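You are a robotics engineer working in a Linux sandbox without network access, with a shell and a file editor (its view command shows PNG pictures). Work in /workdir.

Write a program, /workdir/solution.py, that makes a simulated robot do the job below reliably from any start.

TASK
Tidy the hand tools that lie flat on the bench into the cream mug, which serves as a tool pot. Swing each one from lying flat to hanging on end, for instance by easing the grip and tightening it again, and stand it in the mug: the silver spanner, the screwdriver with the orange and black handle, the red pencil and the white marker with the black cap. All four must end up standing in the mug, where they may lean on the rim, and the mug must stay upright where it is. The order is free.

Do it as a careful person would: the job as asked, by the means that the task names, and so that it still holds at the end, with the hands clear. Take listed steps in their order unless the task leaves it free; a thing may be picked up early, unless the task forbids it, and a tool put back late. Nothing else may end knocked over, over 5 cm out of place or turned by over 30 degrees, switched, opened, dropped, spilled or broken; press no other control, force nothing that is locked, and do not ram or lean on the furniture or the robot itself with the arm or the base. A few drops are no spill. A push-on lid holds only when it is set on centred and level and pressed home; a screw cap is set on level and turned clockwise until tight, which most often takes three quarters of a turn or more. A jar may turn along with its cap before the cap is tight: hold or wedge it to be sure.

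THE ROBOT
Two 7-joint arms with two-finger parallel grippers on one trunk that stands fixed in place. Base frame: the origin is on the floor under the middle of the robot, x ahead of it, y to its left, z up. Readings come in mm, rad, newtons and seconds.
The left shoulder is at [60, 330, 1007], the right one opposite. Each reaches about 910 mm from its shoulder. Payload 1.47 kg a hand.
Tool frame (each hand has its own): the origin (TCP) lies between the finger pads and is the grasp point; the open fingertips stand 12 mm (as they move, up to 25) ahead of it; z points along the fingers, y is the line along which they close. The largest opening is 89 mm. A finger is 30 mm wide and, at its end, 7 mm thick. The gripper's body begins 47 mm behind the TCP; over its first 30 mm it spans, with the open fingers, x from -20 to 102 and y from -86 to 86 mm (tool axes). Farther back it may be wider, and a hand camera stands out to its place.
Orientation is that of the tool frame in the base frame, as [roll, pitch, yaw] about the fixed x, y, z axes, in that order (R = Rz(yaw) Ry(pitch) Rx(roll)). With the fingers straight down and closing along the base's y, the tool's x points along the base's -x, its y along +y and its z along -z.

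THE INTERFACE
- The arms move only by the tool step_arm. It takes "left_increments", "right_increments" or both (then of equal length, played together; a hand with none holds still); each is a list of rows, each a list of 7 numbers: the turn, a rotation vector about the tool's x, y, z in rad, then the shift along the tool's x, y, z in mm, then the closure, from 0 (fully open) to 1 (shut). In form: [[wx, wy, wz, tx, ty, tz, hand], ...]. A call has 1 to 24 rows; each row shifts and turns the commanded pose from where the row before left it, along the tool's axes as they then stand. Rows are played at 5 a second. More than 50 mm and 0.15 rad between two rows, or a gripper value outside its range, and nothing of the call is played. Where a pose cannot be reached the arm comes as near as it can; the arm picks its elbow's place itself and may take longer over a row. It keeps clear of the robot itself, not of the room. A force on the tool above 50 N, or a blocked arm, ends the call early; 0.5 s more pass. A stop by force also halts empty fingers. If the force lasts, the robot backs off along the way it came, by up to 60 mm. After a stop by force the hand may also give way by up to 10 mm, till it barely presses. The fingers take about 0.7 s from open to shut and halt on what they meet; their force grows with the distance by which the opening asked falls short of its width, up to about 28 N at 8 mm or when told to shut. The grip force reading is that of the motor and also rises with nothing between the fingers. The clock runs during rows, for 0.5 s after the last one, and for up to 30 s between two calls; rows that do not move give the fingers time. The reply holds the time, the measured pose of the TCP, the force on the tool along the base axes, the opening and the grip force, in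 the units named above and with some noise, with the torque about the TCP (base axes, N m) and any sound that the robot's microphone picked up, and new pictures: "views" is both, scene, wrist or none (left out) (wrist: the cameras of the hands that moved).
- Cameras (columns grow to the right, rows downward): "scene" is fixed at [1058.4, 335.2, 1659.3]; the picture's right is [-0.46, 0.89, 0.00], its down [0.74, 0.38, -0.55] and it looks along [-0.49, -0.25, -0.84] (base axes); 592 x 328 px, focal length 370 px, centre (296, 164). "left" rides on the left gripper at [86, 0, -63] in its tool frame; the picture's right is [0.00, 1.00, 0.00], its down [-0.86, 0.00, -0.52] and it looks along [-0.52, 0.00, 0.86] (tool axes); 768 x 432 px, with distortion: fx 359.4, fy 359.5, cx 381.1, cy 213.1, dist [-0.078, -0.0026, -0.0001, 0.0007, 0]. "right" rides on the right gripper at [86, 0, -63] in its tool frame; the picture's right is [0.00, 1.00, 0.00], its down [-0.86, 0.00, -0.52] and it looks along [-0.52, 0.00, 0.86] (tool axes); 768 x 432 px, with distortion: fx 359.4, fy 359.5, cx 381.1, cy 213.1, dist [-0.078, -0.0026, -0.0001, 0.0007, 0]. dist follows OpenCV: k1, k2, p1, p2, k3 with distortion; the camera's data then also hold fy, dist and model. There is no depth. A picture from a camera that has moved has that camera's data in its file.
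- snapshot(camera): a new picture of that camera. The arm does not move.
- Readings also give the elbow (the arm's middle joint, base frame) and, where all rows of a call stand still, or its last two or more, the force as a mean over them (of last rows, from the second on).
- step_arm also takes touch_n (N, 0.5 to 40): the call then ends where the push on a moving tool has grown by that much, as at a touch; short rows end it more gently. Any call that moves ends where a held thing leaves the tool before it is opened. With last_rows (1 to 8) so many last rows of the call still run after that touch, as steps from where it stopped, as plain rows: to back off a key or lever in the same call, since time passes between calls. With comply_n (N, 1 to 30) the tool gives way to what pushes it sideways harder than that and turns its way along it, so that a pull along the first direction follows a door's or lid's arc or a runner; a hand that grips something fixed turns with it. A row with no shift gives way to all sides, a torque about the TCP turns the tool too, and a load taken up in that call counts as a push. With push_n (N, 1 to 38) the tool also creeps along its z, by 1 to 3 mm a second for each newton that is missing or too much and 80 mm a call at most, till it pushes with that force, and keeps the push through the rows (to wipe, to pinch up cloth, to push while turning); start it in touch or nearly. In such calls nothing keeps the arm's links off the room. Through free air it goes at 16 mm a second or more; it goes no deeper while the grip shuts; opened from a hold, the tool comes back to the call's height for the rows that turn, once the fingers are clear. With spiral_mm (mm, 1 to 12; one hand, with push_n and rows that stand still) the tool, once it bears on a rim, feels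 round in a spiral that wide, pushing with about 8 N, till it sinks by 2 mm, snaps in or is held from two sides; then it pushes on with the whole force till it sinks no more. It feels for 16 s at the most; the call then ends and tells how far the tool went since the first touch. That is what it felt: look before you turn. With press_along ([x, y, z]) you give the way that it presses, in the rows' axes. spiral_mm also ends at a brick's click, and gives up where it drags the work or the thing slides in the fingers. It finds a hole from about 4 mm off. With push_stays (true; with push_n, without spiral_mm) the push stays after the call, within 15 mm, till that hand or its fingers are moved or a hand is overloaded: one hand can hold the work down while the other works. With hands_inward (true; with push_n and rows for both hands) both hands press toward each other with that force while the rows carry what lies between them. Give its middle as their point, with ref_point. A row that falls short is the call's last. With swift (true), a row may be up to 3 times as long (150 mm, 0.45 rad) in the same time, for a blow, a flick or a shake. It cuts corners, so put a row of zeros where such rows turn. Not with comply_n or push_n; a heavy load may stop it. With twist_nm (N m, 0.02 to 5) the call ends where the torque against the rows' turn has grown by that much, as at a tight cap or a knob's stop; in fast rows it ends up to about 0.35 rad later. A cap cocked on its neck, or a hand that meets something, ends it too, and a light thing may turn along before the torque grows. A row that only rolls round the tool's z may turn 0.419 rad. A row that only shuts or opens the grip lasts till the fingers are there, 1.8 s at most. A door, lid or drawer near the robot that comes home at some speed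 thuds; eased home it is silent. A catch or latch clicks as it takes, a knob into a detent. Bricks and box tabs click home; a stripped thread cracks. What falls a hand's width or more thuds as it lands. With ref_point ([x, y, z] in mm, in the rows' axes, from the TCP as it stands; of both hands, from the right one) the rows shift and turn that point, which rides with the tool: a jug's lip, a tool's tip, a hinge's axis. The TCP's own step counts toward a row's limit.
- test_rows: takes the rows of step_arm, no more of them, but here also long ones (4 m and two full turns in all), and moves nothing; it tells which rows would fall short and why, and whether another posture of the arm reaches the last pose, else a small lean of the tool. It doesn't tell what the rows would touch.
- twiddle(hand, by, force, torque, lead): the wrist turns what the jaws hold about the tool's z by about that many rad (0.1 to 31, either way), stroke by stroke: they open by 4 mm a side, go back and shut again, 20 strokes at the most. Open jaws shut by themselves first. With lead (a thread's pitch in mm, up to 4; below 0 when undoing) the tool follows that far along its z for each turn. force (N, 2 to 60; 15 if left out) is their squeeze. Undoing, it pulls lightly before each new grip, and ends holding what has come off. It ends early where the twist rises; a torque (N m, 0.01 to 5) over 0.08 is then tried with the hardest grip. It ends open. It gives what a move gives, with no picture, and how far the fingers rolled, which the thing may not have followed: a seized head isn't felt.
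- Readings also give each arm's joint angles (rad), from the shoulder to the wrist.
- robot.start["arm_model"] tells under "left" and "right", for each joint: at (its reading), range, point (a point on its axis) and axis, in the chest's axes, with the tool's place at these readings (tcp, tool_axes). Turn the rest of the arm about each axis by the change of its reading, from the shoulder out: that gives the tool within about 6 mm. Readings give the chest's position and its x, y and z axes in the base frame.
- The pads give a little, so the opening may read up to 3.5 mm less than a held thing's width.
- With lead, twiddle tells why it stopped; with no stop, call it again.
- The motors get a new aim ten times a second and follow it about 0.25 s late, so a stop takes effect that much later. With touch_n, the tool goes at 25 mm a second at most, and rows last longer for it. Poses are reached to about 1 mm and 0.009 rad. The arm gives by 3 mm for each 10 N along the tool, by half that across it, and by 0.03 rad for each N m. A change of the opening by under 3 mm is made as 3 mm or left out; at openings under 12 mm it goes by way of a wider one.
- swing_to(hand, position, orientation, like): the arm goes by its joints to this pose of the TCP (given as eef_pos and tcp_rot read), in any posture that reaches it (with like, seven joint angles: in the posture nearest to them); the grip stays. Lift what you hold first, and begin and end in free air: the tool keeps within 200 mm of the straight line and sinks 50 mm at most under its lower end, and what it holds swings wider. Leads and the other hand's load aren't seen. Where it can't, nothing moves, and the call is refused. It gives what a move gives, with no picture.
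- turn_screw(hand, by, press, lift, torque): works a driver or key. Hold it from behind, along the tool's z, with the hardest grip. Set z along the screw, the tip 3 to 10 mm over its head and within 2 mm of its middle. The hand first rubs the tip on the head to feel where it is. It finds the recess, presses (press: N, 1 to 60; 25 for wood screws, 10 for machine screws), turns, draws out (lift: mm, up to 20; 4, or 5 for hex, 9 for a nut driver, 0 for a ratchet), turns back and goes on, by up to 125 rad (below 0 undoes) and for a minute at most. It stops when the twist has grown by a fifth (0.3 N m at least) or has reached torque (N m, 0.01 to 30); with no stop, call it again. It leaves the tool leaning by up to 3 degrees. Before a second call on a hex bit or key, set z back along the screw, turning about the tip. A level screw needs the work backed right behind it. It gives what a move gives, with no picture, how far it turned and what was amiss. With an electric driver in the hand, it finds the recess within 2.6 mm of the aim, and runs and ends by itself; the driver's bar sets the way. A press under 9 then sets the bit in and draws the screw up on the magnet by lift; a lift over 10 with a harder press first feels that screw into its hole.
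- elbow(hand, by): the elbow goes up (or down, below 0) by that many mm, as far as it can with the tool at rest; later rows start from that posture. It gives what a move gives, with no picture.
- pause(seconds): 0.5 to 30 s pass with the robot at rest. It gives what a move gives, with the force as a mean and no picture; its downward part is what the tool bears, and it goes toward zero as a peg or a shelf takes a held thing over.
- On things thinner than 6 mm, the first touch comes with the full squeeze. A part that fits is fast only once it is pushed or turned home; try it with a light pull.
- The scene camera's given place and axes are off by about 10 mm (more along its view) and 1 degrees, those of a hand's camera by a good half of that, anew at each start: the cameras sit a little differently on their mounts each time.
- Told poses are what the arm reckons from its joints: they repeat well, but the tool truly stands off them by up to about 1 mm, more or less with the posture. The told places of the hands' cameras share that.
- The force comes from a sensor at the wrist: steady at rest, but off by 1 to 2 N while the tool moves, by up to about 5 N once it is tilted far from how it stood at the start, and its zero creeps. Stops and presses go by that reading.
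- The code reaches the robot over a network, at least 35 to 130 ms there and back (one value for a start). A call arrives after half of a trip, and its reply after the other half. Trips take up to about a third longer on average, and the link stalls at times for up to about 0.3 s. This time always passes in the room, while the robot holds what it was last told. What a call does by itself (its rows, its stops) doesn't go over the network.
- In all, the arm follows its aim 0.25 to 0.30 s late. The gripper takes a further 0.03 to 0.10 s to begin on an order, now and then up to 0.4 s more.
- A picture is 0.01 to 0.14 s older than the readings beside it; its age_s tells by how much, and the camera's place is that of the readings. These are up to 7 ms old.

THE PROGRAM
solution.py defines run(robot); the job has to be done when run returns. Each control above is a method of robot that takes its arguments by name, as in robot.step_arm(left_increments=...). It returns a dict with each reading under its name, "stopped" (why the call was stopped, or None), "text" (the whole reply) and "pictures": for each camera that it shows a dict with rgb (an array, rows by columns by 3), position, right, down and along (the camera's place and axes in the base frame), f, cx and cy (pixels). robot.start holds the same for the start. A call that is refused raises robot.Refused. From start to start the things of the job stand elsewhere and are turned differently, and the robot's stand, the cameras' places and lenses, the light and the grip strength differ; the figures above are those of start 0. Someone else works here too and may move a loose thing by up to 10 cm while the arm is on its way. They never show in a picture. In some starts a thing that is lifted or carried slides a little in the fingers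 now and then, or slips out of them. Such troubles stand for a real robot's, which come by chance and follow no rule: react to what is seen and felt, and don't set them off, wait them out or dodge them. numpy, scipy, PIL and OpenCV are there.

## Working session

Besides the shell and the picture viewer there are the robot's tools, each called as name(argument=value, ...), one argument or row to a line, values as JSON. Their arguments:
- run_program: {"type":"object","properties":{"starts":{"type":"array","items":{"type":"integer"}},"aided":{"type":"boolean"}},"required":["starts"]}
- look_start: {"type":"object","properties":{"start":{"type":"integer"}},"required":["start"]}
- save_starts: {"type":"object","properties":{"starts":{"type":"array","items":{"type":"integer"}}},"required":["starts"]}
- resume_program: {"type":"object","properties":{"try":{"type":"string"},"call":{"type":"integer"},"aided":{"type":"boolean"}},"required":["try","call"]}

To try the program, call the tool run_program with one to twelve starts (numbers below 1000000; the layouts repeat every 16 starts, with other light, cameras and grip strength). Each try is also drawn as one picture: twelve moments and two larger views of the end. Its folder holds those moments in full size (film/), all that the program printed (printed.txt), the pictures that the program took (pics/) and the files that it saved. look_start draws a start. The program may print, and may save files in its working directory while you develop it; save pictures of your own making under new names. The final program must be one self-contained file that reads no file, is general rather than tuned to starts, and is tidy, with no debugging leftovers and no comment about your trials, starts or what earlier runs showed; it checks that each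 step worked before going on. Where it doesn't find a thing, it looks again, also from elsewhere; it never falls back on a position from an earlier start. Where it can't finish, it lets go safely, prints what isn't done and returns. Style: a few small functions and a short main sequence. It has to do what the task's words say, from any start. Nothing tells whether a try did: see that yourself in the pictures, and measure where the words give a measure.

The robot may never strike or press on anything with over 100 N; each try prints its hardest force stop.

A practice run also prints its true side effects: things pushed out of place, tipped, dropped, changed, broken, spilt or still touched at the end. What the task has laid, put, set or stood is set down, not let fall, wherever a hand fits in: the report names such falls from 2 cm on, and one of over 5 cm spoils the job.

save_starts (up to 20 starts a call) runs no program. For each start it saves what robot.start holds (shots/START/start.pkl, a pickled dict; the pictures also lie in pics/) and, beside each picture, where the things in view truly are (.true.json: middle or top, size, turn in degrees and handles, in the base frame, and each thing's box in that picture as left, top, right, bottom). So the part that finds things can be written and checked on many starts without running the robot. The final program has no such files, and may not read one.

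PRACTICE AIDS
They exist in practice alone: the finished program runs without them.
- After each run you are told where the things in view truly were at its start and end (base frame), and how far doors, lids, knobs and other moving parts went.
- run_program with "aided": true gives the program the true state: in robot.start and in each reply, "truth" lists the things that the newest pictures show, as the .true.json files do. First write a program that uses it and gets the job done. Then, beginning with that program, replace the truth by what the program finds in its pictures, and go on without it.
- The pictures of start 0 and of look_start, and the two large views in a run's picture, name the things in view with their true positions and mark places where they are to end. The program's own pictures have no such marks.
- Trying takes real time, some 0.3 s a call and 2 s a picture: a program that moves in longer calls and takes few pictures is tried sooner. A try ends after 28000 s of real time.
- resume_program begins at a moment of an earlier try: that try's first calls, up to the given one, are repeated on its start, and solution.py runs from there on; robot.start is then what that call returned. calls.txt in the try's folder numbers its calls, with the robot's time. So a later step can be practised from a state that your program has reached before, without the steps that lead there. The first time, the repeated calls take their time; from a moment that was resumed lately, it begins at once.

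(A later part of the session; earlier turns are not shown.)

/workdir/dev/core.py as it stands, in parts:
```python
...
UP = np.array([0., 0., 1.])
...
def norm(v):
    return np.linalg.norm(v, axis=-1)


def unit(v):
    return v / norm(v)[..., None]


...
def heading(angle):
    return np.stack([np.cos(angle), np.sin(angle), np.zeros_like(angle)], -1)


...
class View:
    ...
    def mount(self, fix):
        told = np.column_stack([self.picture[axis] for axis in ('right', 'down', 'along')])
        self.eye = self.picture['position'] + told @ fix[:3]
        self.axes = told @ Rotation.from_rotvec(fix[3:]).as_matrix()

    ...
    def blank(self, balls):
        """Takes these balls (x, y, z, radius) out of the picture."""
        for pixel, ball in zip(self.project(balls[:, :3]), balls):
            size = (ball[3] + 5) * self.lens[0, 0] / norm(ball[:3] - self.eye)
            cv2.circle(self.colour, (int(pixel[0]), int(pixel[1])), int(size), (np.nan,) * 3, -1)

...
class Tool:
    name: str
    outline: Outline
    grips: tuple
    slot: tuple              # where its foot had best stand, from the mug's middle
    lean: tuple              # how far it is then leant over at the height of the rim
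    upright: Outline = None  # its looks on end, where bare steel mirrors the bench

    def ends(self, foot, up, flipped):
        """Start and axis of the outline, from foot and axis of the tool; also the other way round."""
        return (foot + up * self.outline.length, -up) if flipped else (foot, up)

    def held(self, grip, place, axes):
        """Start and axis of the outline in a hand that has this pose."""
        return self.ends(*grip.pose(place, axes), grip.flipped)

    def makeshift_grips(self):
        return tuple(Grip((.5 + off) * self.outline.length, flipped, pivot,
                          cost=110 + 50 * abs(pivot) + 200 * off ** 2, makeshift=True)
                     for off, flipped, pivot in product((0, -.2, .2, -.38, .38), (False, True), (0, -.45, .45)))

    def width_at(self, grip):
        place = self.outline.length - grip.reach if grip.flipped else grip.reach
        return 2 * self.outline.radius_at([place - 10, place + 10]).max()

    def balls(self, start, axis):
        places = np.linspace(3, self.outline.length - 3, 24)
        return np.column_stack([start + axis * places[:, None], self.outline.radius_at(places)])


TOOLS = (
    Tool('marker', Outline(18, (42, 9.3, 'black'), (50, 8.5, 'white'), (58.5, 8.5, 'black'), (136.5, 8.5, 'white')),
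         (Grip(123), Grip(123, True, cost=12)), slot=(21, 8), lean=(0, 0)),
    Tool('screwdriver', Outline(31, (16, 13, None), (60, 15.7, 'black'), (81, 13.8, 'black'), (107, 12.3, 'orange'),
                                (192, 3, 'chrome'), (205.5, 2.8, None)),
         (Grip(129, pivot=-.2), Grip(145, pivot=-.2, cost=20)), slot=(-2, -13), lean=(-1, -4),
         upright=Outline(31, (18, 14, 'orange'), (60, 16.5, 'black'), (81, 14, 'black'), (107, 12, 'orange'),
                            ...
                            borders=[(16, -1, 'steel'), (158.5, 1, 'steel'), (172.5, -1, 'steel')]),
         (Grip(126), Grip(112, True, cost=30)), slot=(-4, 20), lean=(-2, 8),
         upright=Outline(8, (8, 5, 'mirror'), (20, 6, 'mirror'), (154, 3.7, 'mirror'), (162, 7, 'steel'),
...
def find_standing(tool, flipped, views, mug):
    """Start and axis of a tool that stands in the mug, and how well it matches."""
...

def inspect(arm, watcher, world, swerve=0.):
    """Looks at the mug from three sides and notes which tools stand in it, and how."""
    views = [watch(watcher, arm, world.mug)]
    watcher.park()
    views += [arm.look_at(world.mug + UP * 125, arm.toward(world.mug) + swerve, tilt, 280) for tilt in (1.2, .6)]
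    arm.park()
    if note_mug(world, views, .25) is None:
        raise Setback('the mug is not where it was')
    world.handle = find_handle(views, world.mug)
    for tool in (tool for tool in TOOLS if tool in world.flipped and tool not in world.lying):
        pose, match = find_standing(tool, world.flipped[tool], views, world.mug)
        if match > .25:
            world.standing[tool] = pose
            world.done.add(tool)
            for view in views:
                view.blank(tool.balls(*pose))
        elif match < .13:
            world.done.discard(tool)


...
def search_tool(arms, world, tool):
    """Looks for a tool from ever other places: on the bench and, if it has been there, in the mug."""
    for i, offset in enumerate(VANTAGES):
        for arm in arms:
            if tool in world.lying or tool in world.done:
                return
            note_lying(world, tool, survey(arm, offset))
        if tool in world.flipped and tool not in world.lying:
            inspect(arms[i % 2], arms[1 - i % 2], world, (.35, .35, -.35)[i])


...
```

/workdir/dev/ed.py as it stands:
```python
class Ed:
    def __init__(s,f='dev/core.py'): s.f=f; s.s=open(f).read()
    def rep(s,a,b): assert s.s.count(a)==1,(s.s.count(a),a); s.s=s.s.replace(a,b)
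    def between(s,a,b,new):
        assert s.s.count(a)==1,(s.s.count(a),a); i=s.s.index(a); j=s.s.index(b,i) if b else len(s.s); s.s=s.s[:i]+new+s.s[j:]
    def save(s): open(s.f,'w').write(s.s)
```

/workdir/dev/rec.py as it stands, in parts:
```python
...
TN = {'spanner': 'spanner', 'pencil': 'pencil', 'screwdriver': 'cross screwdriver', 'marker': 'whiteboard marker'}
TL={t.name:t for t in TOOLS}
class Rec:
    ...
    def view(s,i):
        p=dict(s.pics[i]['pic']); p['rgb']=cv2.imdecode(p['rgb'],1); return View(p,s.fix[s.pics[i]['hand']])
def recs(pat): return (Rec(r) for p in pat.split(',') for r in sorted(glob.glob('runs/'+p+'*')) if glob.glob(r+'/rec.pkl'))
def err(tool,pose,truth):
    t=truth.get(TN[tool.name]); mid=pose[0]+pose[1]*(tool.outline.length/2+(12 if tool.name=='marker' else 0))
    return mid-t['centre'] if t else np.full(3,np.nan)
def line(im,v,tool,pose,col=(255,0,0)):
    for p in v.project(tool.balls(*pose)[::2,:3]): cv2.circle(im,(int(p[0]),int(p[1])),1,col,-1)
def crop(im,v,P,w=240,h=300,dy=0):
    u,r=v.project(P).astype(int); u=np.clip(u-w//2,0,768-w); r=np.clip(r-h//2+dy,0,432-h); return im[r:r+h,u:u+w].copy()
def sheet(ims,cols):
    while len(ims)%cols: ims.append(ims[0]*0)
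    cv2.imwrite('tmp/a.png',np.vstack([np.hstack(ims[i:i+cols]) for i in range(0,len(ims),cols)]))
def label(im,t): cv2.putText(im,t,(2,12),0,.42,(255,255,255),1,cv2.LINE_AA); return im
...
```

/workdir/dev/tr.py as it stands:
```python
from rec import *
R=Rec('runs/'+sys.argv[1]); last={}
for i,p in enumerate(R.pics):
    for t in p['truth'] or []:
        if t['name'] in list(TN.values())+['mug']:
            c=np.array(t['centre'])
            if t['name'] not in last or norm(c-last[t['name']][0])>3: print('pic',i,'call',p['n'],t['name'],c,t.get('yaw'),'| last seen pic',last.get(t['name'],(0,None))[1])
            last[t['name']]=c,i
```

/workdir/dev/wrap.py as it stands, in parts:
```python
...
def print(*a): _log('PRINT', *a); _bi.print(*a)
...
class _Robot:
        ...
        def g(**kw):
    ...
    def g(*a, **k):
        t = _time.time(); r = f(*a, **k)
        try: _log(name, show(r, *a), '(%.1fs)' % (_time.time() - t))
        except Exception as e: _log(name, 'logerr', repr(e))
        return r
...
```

```bash
cd /workdir; awk '$1>=125 && $1<=141' runs/017_start40/log.txt | grep '      ' | cut -c1-220; cat > dev/t12.py <<'E'
# standing scores: present vs absent
from rec import *
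import pickle
out=[]
for R in recs(sys.argv[1]):
    groups={}
    for c in R.calls:
        if c['kind']=='standing': groups.setdefault(tuple(c['ids']),[]).append(c)
    for ids,cs in list(groups.items())[:5]:
        vs=[R.view(i) for i in ids]; mug=cs[0]['mug']; got={c['tool']:c for c in cs}
        for t in TOOLS:
            z=cs[0]['truth'][TN[t.name]]['centre'][2]
            if t.name in got: pose,m=got[t.name]['r']
            else: pose,m=find_standing(t,False,vs,mug)
            out.append((t.name,z>800,m,R.name,ids))
            if t.name in got and m>.25:
                for v in vs: v.blank(t.balls(*pose))
pickle.dump(out,open('tmp/t12_%s.pkl'%sys.argv[1],'wb'))
for t in TL:
    for p in (True,False):
        v=np.sort([o[2] for o in out if o[0]==t and o[1]==p])
        if len(v): print(t,p,len(v),(v[:10] if p else v[::-1][:10]).round(2).tolist(),np.median(v).round(2))
E
(python3 dev/t12.py 012,017 > tmp/o1.txt & python3 dev/t12.py 015,008 > tmp/o2.txt; wait); cat tmp/o1.txt tmp/o2.txt
```

```text
126  232.2       step_ r [650  -8 998] w 5.9 q [-0.2  0.5  0.6  1.8  1.6  0.9 -2.3] elb 1235 F [ 0. -0. -1.]  
128  236.2       step_ r [651  -8 948] w 5.9 q [-0.2  0.6  0.5  1.8  1.6  0.9 -2.4] elb 1216 F [0. 0. 0.] STOP stopped in row 13 (right hand): the force on the tool change 
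129  237.3       step_ r [650  -8 997] w 5.9 q [-0.2  0.5  0.6  1.8  1.6  0.9 -2.3] elb 1236 F [ 0.  0. -1.]  
130  238.7       step_ r [646   0 998] w 5.9 q [-0.2  0.5  0.6  1.8  1.6  0.9 -2.3] elb 1237 F [ 0. -0. -1.]  
132  242.8       step_ r [647   0 948] w 5.9 q [-0.2  0.6  0.6  1.8  1.7  0.9 -2.4] elb 1217 F [1. 0. 0.] STOP stopped in row 13 (right hand): the force on the tool change 
133  243.8       step_ r [645   0 997] w 5.9 q [-0.2  0.5  0.6  1.8  1.6  0.9 -2.3] elb 1238 F [ 0. -0. -1.]  
134  245.3       step_ r [657 -13 997] w 5.9 q [-0.2  0.6  0.5  1.8  1.6  1.  -2.3] elb 1233 F [ 0. -0. -0.]  
136  250.9       step_ r [655 -21 903] w 5.9 q [-0.2  0.8  0.5  1.8  1.6  1.  -2.5] elb 1187 F [ 0.  1. -0.]  
137  253.8       step_ r [655 -20 884] w 5.9 q [-0.2  0.8  0.5  1.8  1.6  1.  -2.6] elb 1178 F [0. 0. 0.] STOP stopped in row 11 (right hand): the force on the tool change 
138  254.8       step_ r [655 -20 884] w 18.0 q [-0.2  0.8  0.5  1.8  1.6  1.  -2.6] elb 1178 F [ 0. -0.  0.]  
139  256.6       step_ r [645 -59 888] w 18.0 q [-0.3  0.7  0.5  1.8  1.6  1.1 -2.6] elb 1191 F [ 0. -0.  0.]  
140  258.2       step_ r [ 628 -127 1008] w 18.0 q [-0.5  0.4  0.5  2.   1.5  1.2 -2.3] elb 1256 F [ 0. -0.  0.]  
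141  259.7       step_ r [ 628 -127 1008] w 88.3 q [-0.5  0.4  0.5  2.   1.5  1.2 -2.3] elb 1256 F [ 0. -0.  0.]  
marker True 97 [0.27, 0.28, 0.3, 0.3, 0.31, 0.31, 0.34, 0.36, 0.36, 0.37] 0.45
screwdriver True 73 [0.19, 0.22, 0.22, 0.22, 0.23, 0.23, 0.23, 0.24, 0.24, 0.24] 0.3
screwdriver False 24 [0.19, 0.18, 0.14, 0.13, 0.13, 0.12, 0.12, 0.12, 0.12, 0.12] 0.11
pencil True 49 [0.43, 0.44, 0.44, 0.44, 0.46, 0.46, 0.47, 0.47, 0.47, 0.48] 0.56
pencil False 48 [0.16, 0.14, 0.14, 0.14, 0.13, 0.13, 0.13, 0.13, 0.13, 0.13] 0.11
spanner True 25 [0.23, 0.24, 0.32, 0.34, 0.34, 0.35, 0.35, 0.35, 0.36, 0.36] 0.38
spanner False 72 [0.28, 0.26, 0.26, 0.26, 0.26, 0.25, 0.25, 0.25, 0.25, 0.24] 0.21
marker True 97 [0.23, 0.24, 0.29, 0.35, 0.36, 0.37, 0.38, 0.38, 0.38, 0.39] 0.45
screwdriver True 68 [0.21, 0.22, 0.22, 0.23, 0.23, 0.24, 0.24, 0.25, 0.25, 0.25] 0.3
screwdriver False 29 [0.21, 0.19, 0.19, 0.17, 0.17, 0.17, 0.16, 0.15, 0.14, 0.14] 0.12
pencil True 52 [0.36, 0.38, 0.38, 0.38, 0.44, 0.45, 0.48, 0.49, 0.49, 0.5] 0.57
pencil False 45 [0.17, 0.16, 0.15, 0.14, 0.14, 0.13, 0.13, 0.13, 0.13, 0.13] 0.11
spanner True 28 [0.21, 0.21, 0.23, 0.23, 0.31, 0.34, 0.34, 0.35, 0.36, 0.36] 0.37
spanner False 69 [0.27, 0.27, 0.27, 0.27, 0.26, 0.26, 0.25, 0.25, 0.25, 0.25] 0.21
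```

```bash
cd /workdir; cat > dev/t13.py <<'E'
from rec import *
out=sum((pickle.load(open(f,'rb')) for f in glob.glob('tmp/t12_*.pkl')),[])
name=sys.argv[1]; ims=[]; seen=set()
rows=sorted([o for o in out if o[0]==name and o[1]],key=lambda o:o[2])
pick=[]
for o in rows:
    if o[3] not in seen: seen.add(o[3]); pick.append(o)
for o in pick[:7]+pick[-2:]:
    R=Rec('runs/'+o[3]); c=[c for c in R.calls if c['kind']=='standing' and tuple(c['ids'])==o[4] and c['tool']==name]
    if not c: continue
    c=c[0]
    for i in o[4]:
        v=R.view(i); im=v.picture['rgb'][...,::-1].copy(); line(im,v,TL[name],c['r'][0])
        ims.append(label(cv2.resize(crop(im,v,c['mug']+UP*135,150,220),None,fx=1.3,fy=1.3),'%s %.2f'%(o[3],o[2])))
sheet(ims,9)
E
python3 dev/t13.py spanner
```

```text
(no output)
```

View /workdir/tmp/a.png

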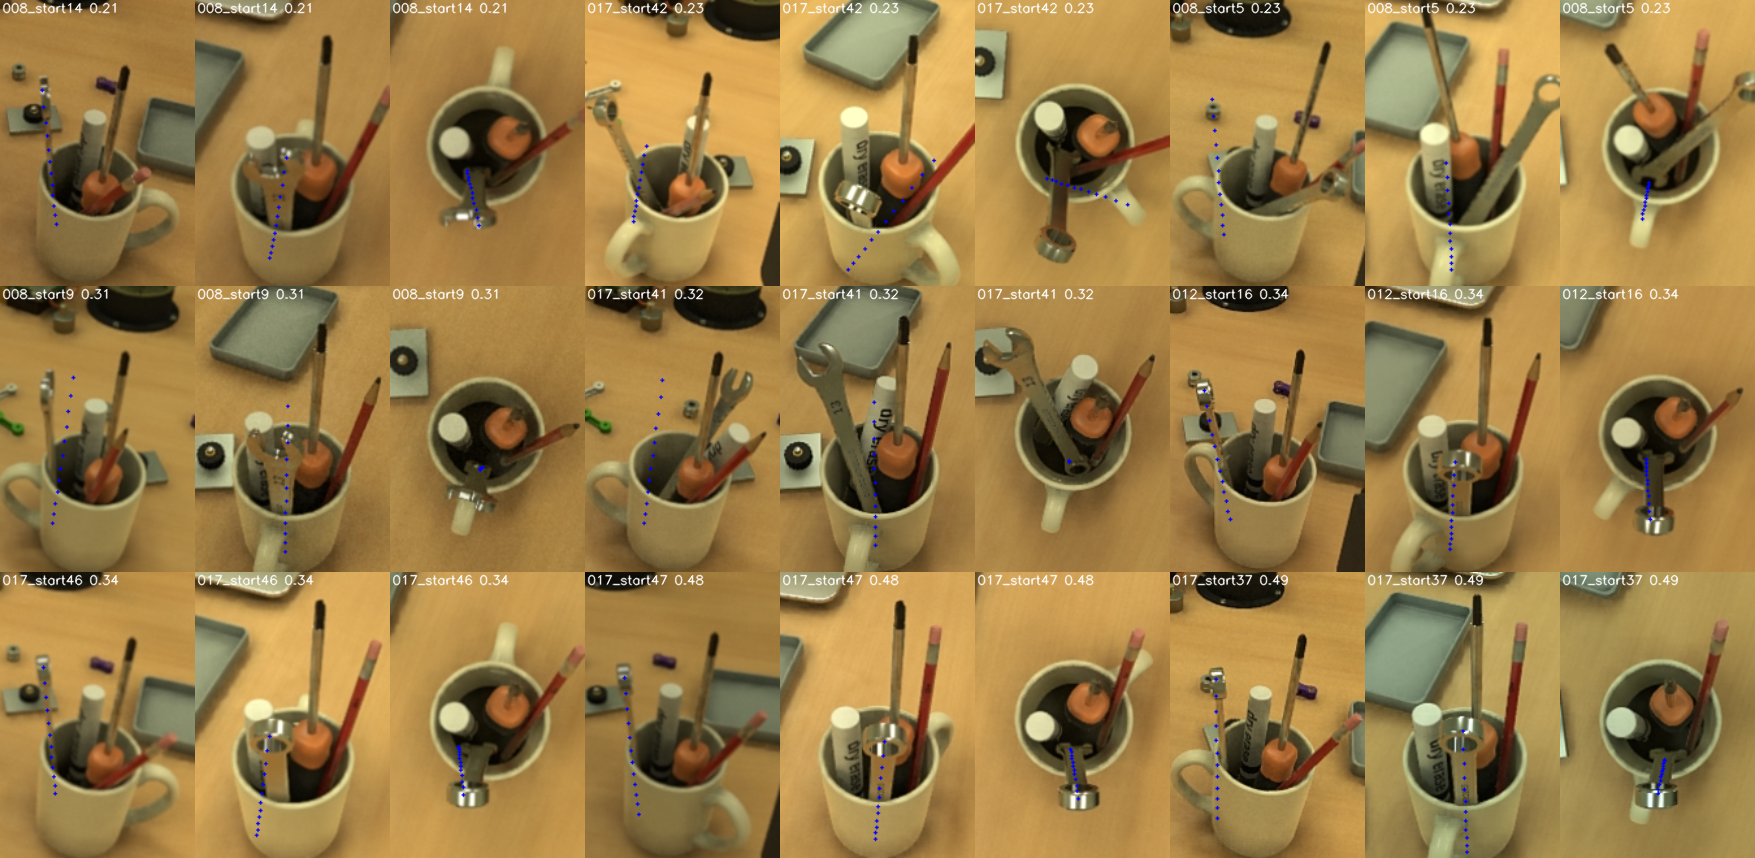

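```bash
cd /workdir; cat > dev/t14.py <<'E'
# variants of the standing spanner's score
from rec import *
import core
t=TL['spanner']
O=Outline
V={'wide':O(8,(8,5,'mirror'),(20,6,'mirror'),(154,5.5,'mirror'),(162,7,'steel'),(169,8.5,'steel'),(176,8,'steel')),
   'chrome':O(8,(8,9,'chrome'),(20,9,'chrome'),(154,5,'chrome'),(162,7,'chrome'),(169,8.5,'chrome'),(176,8,'chrome')),
   'mirror':O(8,(8,9,'mirror'),(14,9,'mirror'),(20,9,'mirror'),(154,5,'mirror'),(162,7,'mirror'),(169,8.5,'mirror'),(176,8,'mirror'))}
res={k:{True:[],False:[]} for k in V}
for R in recs(sys.argv[1]):
    groups={}
    for c in R.calls:
        if c['kind']=='standing': groups.setdefault(tuple(c['ids']),[]).append(c)
    for ids,cs in [g for g in groups.items() if len(g[1])>=3][:2]:
        vs=[R.view(i) for i in ids]; mug=cs[0]['mug']; fl=False
        for c in cs:
            if c['tool']=='spanner': fl=c['flipped']
            elif c['r'][1]>.22:
                for v in vs: v.blank(TL[c['tool']].balls(*c['r'][0]))
        for k,o in V.items():
            res[k][cs[0]['truth']['spanner']['centre'][2]>800].append(find_standing(replace(t,upright=o),fl,vs,mug)[1])
for k in V:
    for p in (True,False):
        v=np.sort(res[k][p]); print(k,p,len(v),(v[:8] if p else v[::-1][:8]).round(2).tolist(),np.median(v).round(2))
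E
(python3 dev/t14.py 012,017 > tmp/o1.txt & python3 dev/t14.py 015,008 > tmp/o2.txt; wait); cat tmp/o1.txt tmp/o2.txt
```

```text
wide True 24 [0.22, 0.29, 0.29, 0.3, 0.31, 0.31, 0.31, 0.32] 0.34
wide False 24 [0.26, 0.25, 0.24, 0.23, 0.23, 0.23, 0.23, 0.23] 0.21
chrome True 24 [0.27, 0.27, 0.29, 0.3, 0.31, 0.31, 0.32, 0.32] 0.33
chrome False 24 [0.32, 0.31, 0.31, 0.3, 0.28, 0.28, 0.28, 0.28] 0.26
mirror True 24 [0.2, 0.21, 0.21, 0.22, 0.22, 0.23, 0.23, 0.23] 0.26
mirror False 24 [0.33, 0.25, 0.23, 0.22, 0.22, 0.21, 0.21, 0.21] 0.19
wide True 23 [0.19, 0.23, 0.31, 0.32, 0.33, 0.33, 0.34, 0.34] 0.35
wide False 21 [0.25, 0.25, 0.25, 0.24, 0.24, 0.23, 0.23, 0.22] 0.21
chrome True 23 [0.24, 0.28, 0.28, 0.28, 0.29, 0.3, 0.3, 0.32] 0.33
chrome False 21 [0.33, 0.32, 0.3, 0.29, 0.29, 0.28, 0.27, 0.27] 0.26
mirror True 23 [0.16, 0.18, 0.21, 0.21, 0.22, 0.23, 0.23, 0.23] 0.26
mirror False 21 [0.39, 0.22, 0.21, 0.21, 0.2, 0.19, 0.19, 0.19] 0.19
```

```bash
cd /workdir; cat > dev/t15.py <<'E'
from rec import *
E={8:[],3:[],1:[]}; rel=[]
for R in recs('012,015,017'):
    prev=None; held=None
    for c in R.calls:
        if c['kind']=='held': held=c
        if c['kind']=='mug':
            t=c['truth']['mug']; true=np.array(t['centre'])-17.5*heading(np.radians(t['yaw'])); e=(c['r'][0]-true)[:2]
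            E[len(c['ids'])].append(e)
            if len(c['ids'])>1: prev=e
            elif held and held['ids'][1]==c['ids'][0]:
                v=R.pics[c['ids'][0]]['pic']; los=unit((true-v['position'])[:2]); A=np.array([los,[-los[1],los[0]]])
                eh=err(TL[held['tool']],held['r'][0],held['truth'])[:2]
                rel.append(np.r_[A@e,A@prev,A@eh,list(TL).index(held['tool'])])
for k,v in E.items(): v=np.array(v); print(k,len(v),v.mean(0),v.std(0),np.percentile(norm(v),[50,90,100]))
rel=np.array(rel); np.set_printoptions(precision=2)
print('along/across: watcher mug, earlier mug, held'); print(rel.mean(0)); print(rel.std(0))
for i in (1,2,3):
  r=rel[rel[:,6]==i]
  print(list(TL)[i],'held - watcher',(r[:,4:6]-r[:,0:2]).mean(0),(r[:,4:6]-r[:,0:2]).std(0),'held - earlier',(r[:,4:6]-r[:,2:4]).mean(0),(r[:,4:6]-r[:,2:4]).std(0),'held - mean',(r[:,4:6]-(r[:,2:4]+r[:,:2])/2).std(0))
E
python3 dev/t15.py; grep -h ' lower ' runs/01[257]_*/log.txt | awk '{print $4}' | sort | uniq -c; grep -H ' lower False' runs/01[257]_*/log.txt
```

```text
8 36 [-0.2 -0.2] [1.4 1.4] [1.6 3.  5. ]
3 149 [ 0.3 -0.1] [1.1 1. ] [1.2 2.2 4.3]
1 293 [0.4 0. ] [1.4 1.4] [1.5 3.1 5.7]
along/across: watcher mug, earlier mug, held
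[ 0.18  0.03  0.2  -0.23  0.64  0.42  1.5 ]
[1.42 1.45 1.16 1.13 0.92 2.17 1.11]
screwdriver held - watcher [1.18 2.15] [1.95 2.44] held - earlier [0.57 2.95] [1.64 2.25] held - mean [1.67 2.23]
pencil held - watcher [-0.28 -0.38] [1.63 1.23] held - earlier [-0.11 -0.22] [1.17 1.4 ] held - mean [1.31 1.24]
spanner held - watcher [ 0.94 -0.39] [1.43 1.28] held - earlier [ 0.76 -0.71] [1.15 1.31] held - mean [1.19 1.16]
      2 False
    143 True
runs/017_start40/log.txt:128  236.2 lower False foot [ 0.5 -0.1 56.1] (3.5s)
runs/017_start40/log.txt:132  242.8 lower False foot [ 1.4  0.8 56.1] (4.8s)
```

```bash
cd /workdir; for s in 38 39 41 43; do echo == $s; grep -B9 'do not hold\|came down' runs/017_start$s/log.txt | cut -c1-200 | sed 's/q \[.*\] elb//'; python3 dev/tr.py 017_start$s | awk '$0 ~ /75[0-9]\.\]|76[0-9]\.\]/' | tail -n +5; done
```

```text
== 38
 63  123.0       step_ r [ 497 -118 1009] w 20.5  1295 F [ 0. -1. -0.]  
 64  124.6       step_ r [ 497 -118  855] w 20.5  1286 F [ 1. -1.  0.]  
 65  124.6 find_lying screwdriver [16] 0.70 mid [516. -99. 766.] ax [-75. -66.   0.] err [0.2 0.7 0.5] (0.3s)
 65  124.6 plan_grasp right (129, False, -0.2, False) [ 495.1 -117.9  775. ] yaw -138 (0.1s)
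 66  126.0       step_ r [ 496 -118  821] w 20.5  1280 F [ 1. -1. -0.]  
 67  128.2       step_ r [ 494 -117  784] w 20.5  1269 F [ 1. -1. -0.]  
 68  129.8       step_ r [ 494 -118  777] w 20.5  1270 F [ 0. -1. -0.] STOP stopped in row 6 (right hand): the force on the tool changed 
 69  130.8       step_ r [ 495 -118  777] w 0.0  1269 F [ 0. -1. -0.]  
 70  132.0       step_ r [ 495 -118  777] w 20.0  1269 F [ 0. -1. -0.]  
 70  132.0 PRINT screwdriver: the fingers do not hold it
pic 17 call 77 cross screwdriver [ 556. -151.  765.] -133.0 | last seen pic 16
pic 36 call 179 spanner [560. 399. 754.] -127.0 | last seen pic 35
pic 42 call 217 spanner [577. 486. 754.] 95.0 | last seen pic 41
== 39
174  316.2       step_ l [576 115 854] w 25.6  1253 F [ 0. -0. -0.]  
175  316.2 find_lying spanner [38] 0.65 mid [582. 155. 754.] ax [-13. -99.   0.] err [2.2 0.4 0. ] (0.3s)
175  316.2 plan_grasp left (126, False, 0.0, False) [577.1 117.7 775. ] yaw -97 (0.1s)
176  317.6       step_ l [576 118 820] w 25.6  1243 F [-0. -0.  0.]  
177  319.6       step_ l [578 117 785] w 25.6  1231 F [ 0. -0.  0.]  
178  321.8       step_ l [577 118 775] w 25.6  1229 F [ 0. -0.  0.] STOP stopped in row 8 (left hand): the force on the tool changed  
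179  322.8       step_ l [577 118 775] w 13.1  1228 F [ 0. -0.  0.]  
180  324.2       step_ l [658 118 783] w 0.0  1181 F [ 0. -1.  0.] STOP stopped in row 4 (left hand): the held thing left the tool;  
181  325.2       step_ l [657 118 783] w 25.9  1181 F [-0. -0.  0.]  
181  325.2 PRINT spanner: the fingers do not hold it
--
199  355.0       step_ l [ 623  116 1010] w 25.6  1248 F [ 0. -0.  0.]  
200  356.8       step_ l [620 114 854] w 25.6  1228 F [ 0. -0. -0.]  
201  356.8 find_lying spanner [43] 0.65 mid [624. 156. 754.] ax [  -7. -100.    0.] err [2.4 0.1 0. ] (0.3s)
201  356.8 plan_grasp left (126, False, 0.0, False) [621.6 118.2 775. ] yaw -94 (0.1s)
202  358.3       step_ l [622 118 820] w 25.6  1220 F [ 0. -1.  0.]  
203  360.5       step_ l [622 118 785] w 25.6  1207 F [ 0. -1.  0.]  
204  362.4       step_ l [622 118 775] w 25.6  1202 F [ 0. -0.  1.] STOP stopped in row 7 (left hand): the force on the tool changed  
205  363.5       step_ l [622 118 775] w 0.0  1202 F [ 0. -0.  0.]  
206  364.5       step_ l [622 118 775] w 25.9  1202 F [ 0. -1.  0.]  
206  364.5 PRINT spanner: the fingers do not hold it
pic 9 call 51 whiteboard marker [ 730. -223.  759.] -95.0 | last seen pic 8
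pic 39 call 188 spanner [622. 156. 754.] 86.0 | last seen pic 38
pic 44 call 213 spanner [703. 182. 754.] 92.0 | last seen pic 43
== 41
 65  128.0       step_ r [ 562 -169  854] w 19.6  1261 F [-0.  0.  1.]  
 66  128.0 find_lying screwdriver [16] 0.72 mid [ 562. -197.  766.] ax [ -2. 100.   0.] err [ 0.2 -3.2  0.5] (0.3s)
 66  128.0 plan_grasp right (129, False, -0.2, False) [ 561.5 -169.1  775. ] yaw 91 (0.1s)
 67  129.5       step_ r [ 561 -169  820] w 19.6  1252 F [-0. -0.  0.]  
 68  131.7       step_ r [ 562 -169  785] w 19.6  1240 F [-0. -0.  0.]  
 69  133.3       step_ r [ 562 -170  779] w 19.6  1238 F [0. 0. 1.] STOP stopped in row 5 (right hand): the force on the tool changed 
 70  134.3       step_ r [ 562 -170  779] w 6.0  1238 F [ 0. -0.  0.]  
 71  136.1       step_ r [ 674 -169  790] w 0.0  1172 F [ 0. -0.  4.]  
 72  137.5       step_ r [ 674 -169  790] w 20.0  1172 F [-1.  0.  0.]  
 72  137.5 PRINT screwdriver: the fingers do not hold it
pic 17 call 79 cross screwdriver [ 681. -193.  758.] 90.0 | last seen pic 16
pic 22 call 112 cross screwdriver [ 680. -187.  758.] 96.0 | last seen pic 21
== 43
 94  177.8       step_ l [ 400  330 1100] w 21.7  1239 F [ 0. -0.  0.]  
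 95  183.2       step_ l [ 549  200 1018] w 21.7  1291 F [1. 0. 0.]  
 96  184.4       step_ l [ 563  188 1011] w 21.7  1287 F [ 0. -0.  0.]  
 97  186.0       step_ l [561 188 854] w 21.7  1269 F [ 1. -0.  0.]  
 98  186.0 find_lying pencil [22] 0.94 mid [620. 176. 754.] ax [-97.  26.   0.] err [0.1 0.3 0. ] (0.3s)
 98  186.0 plan_grasp left (147, False, 0.0, False) [562.6 191.7 775. ] yaw 164 (0.1s)
 99  187.5       step_ l [562 192 820] w 21.7  1259 F [ 0. -0.  0.]  
100  189.7       step_ l [562 192 784] w 21.7  1246 F [0. 0. 0.]  
101  190.8       step_ l [562 192 783] w 21.7  1246 F [ 0. -0.  0.] STOP stopped in row 3 (left hand): the force on the tool changed  
101  190.8 PRINT pencil: a finger came down on something
pic 23 call 108 pencil [559. 204. 754.] -13.0 | last seen pic 22
```

```bash
cd /workdir; python3 - <<'E'
import sys; sys.path.insert(0,'dev')
from ed import *
e=Ed()
e.rep('''    upright: Outline = None  # its looks on end, where bare steel mirrors the bench
''','''    sure: float = .25        # the match from which it counts as seen in the mug
    upright: Outline = None  # its looks on end, where bare steel mirrors the bench
''')
e.rep("slot=(-2, -13), lean=(-1, -4),","slot=(-2, -13), lean=(-1, -4), sure=.22,")
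e.rep("slot=(-4, 20), lean=(-2, 8),","slot=(-4, 20), lean=(-2, 8), sure=.29,")
e.rep("def inspect(arm, watcher, world, swerve=0.):","def inspect(arm, watcher, world, swerve=0., leeway=0.):")
e.rep('''        if match > .25:
            world.standing[tool] = pose''','''        if match > tool.sure - leeway:
            world.standing[tool] = pose''')
e.rep("inspect(arms[i % 2], arms[1 - i % 2], world, (.35, .35, -.35)[i])","inspect(arms[i % 2], arms[1 - i % 2], world, swerve=(.35, .35, -.35)[i], leeway=.04 * i)")
e.save()
E
awk 'length>120{print FILENAME": "FNR": "length}' dev/core.py; cat dev/core.py dev/wrap.py > solution.py
```

```text
(no output)
```

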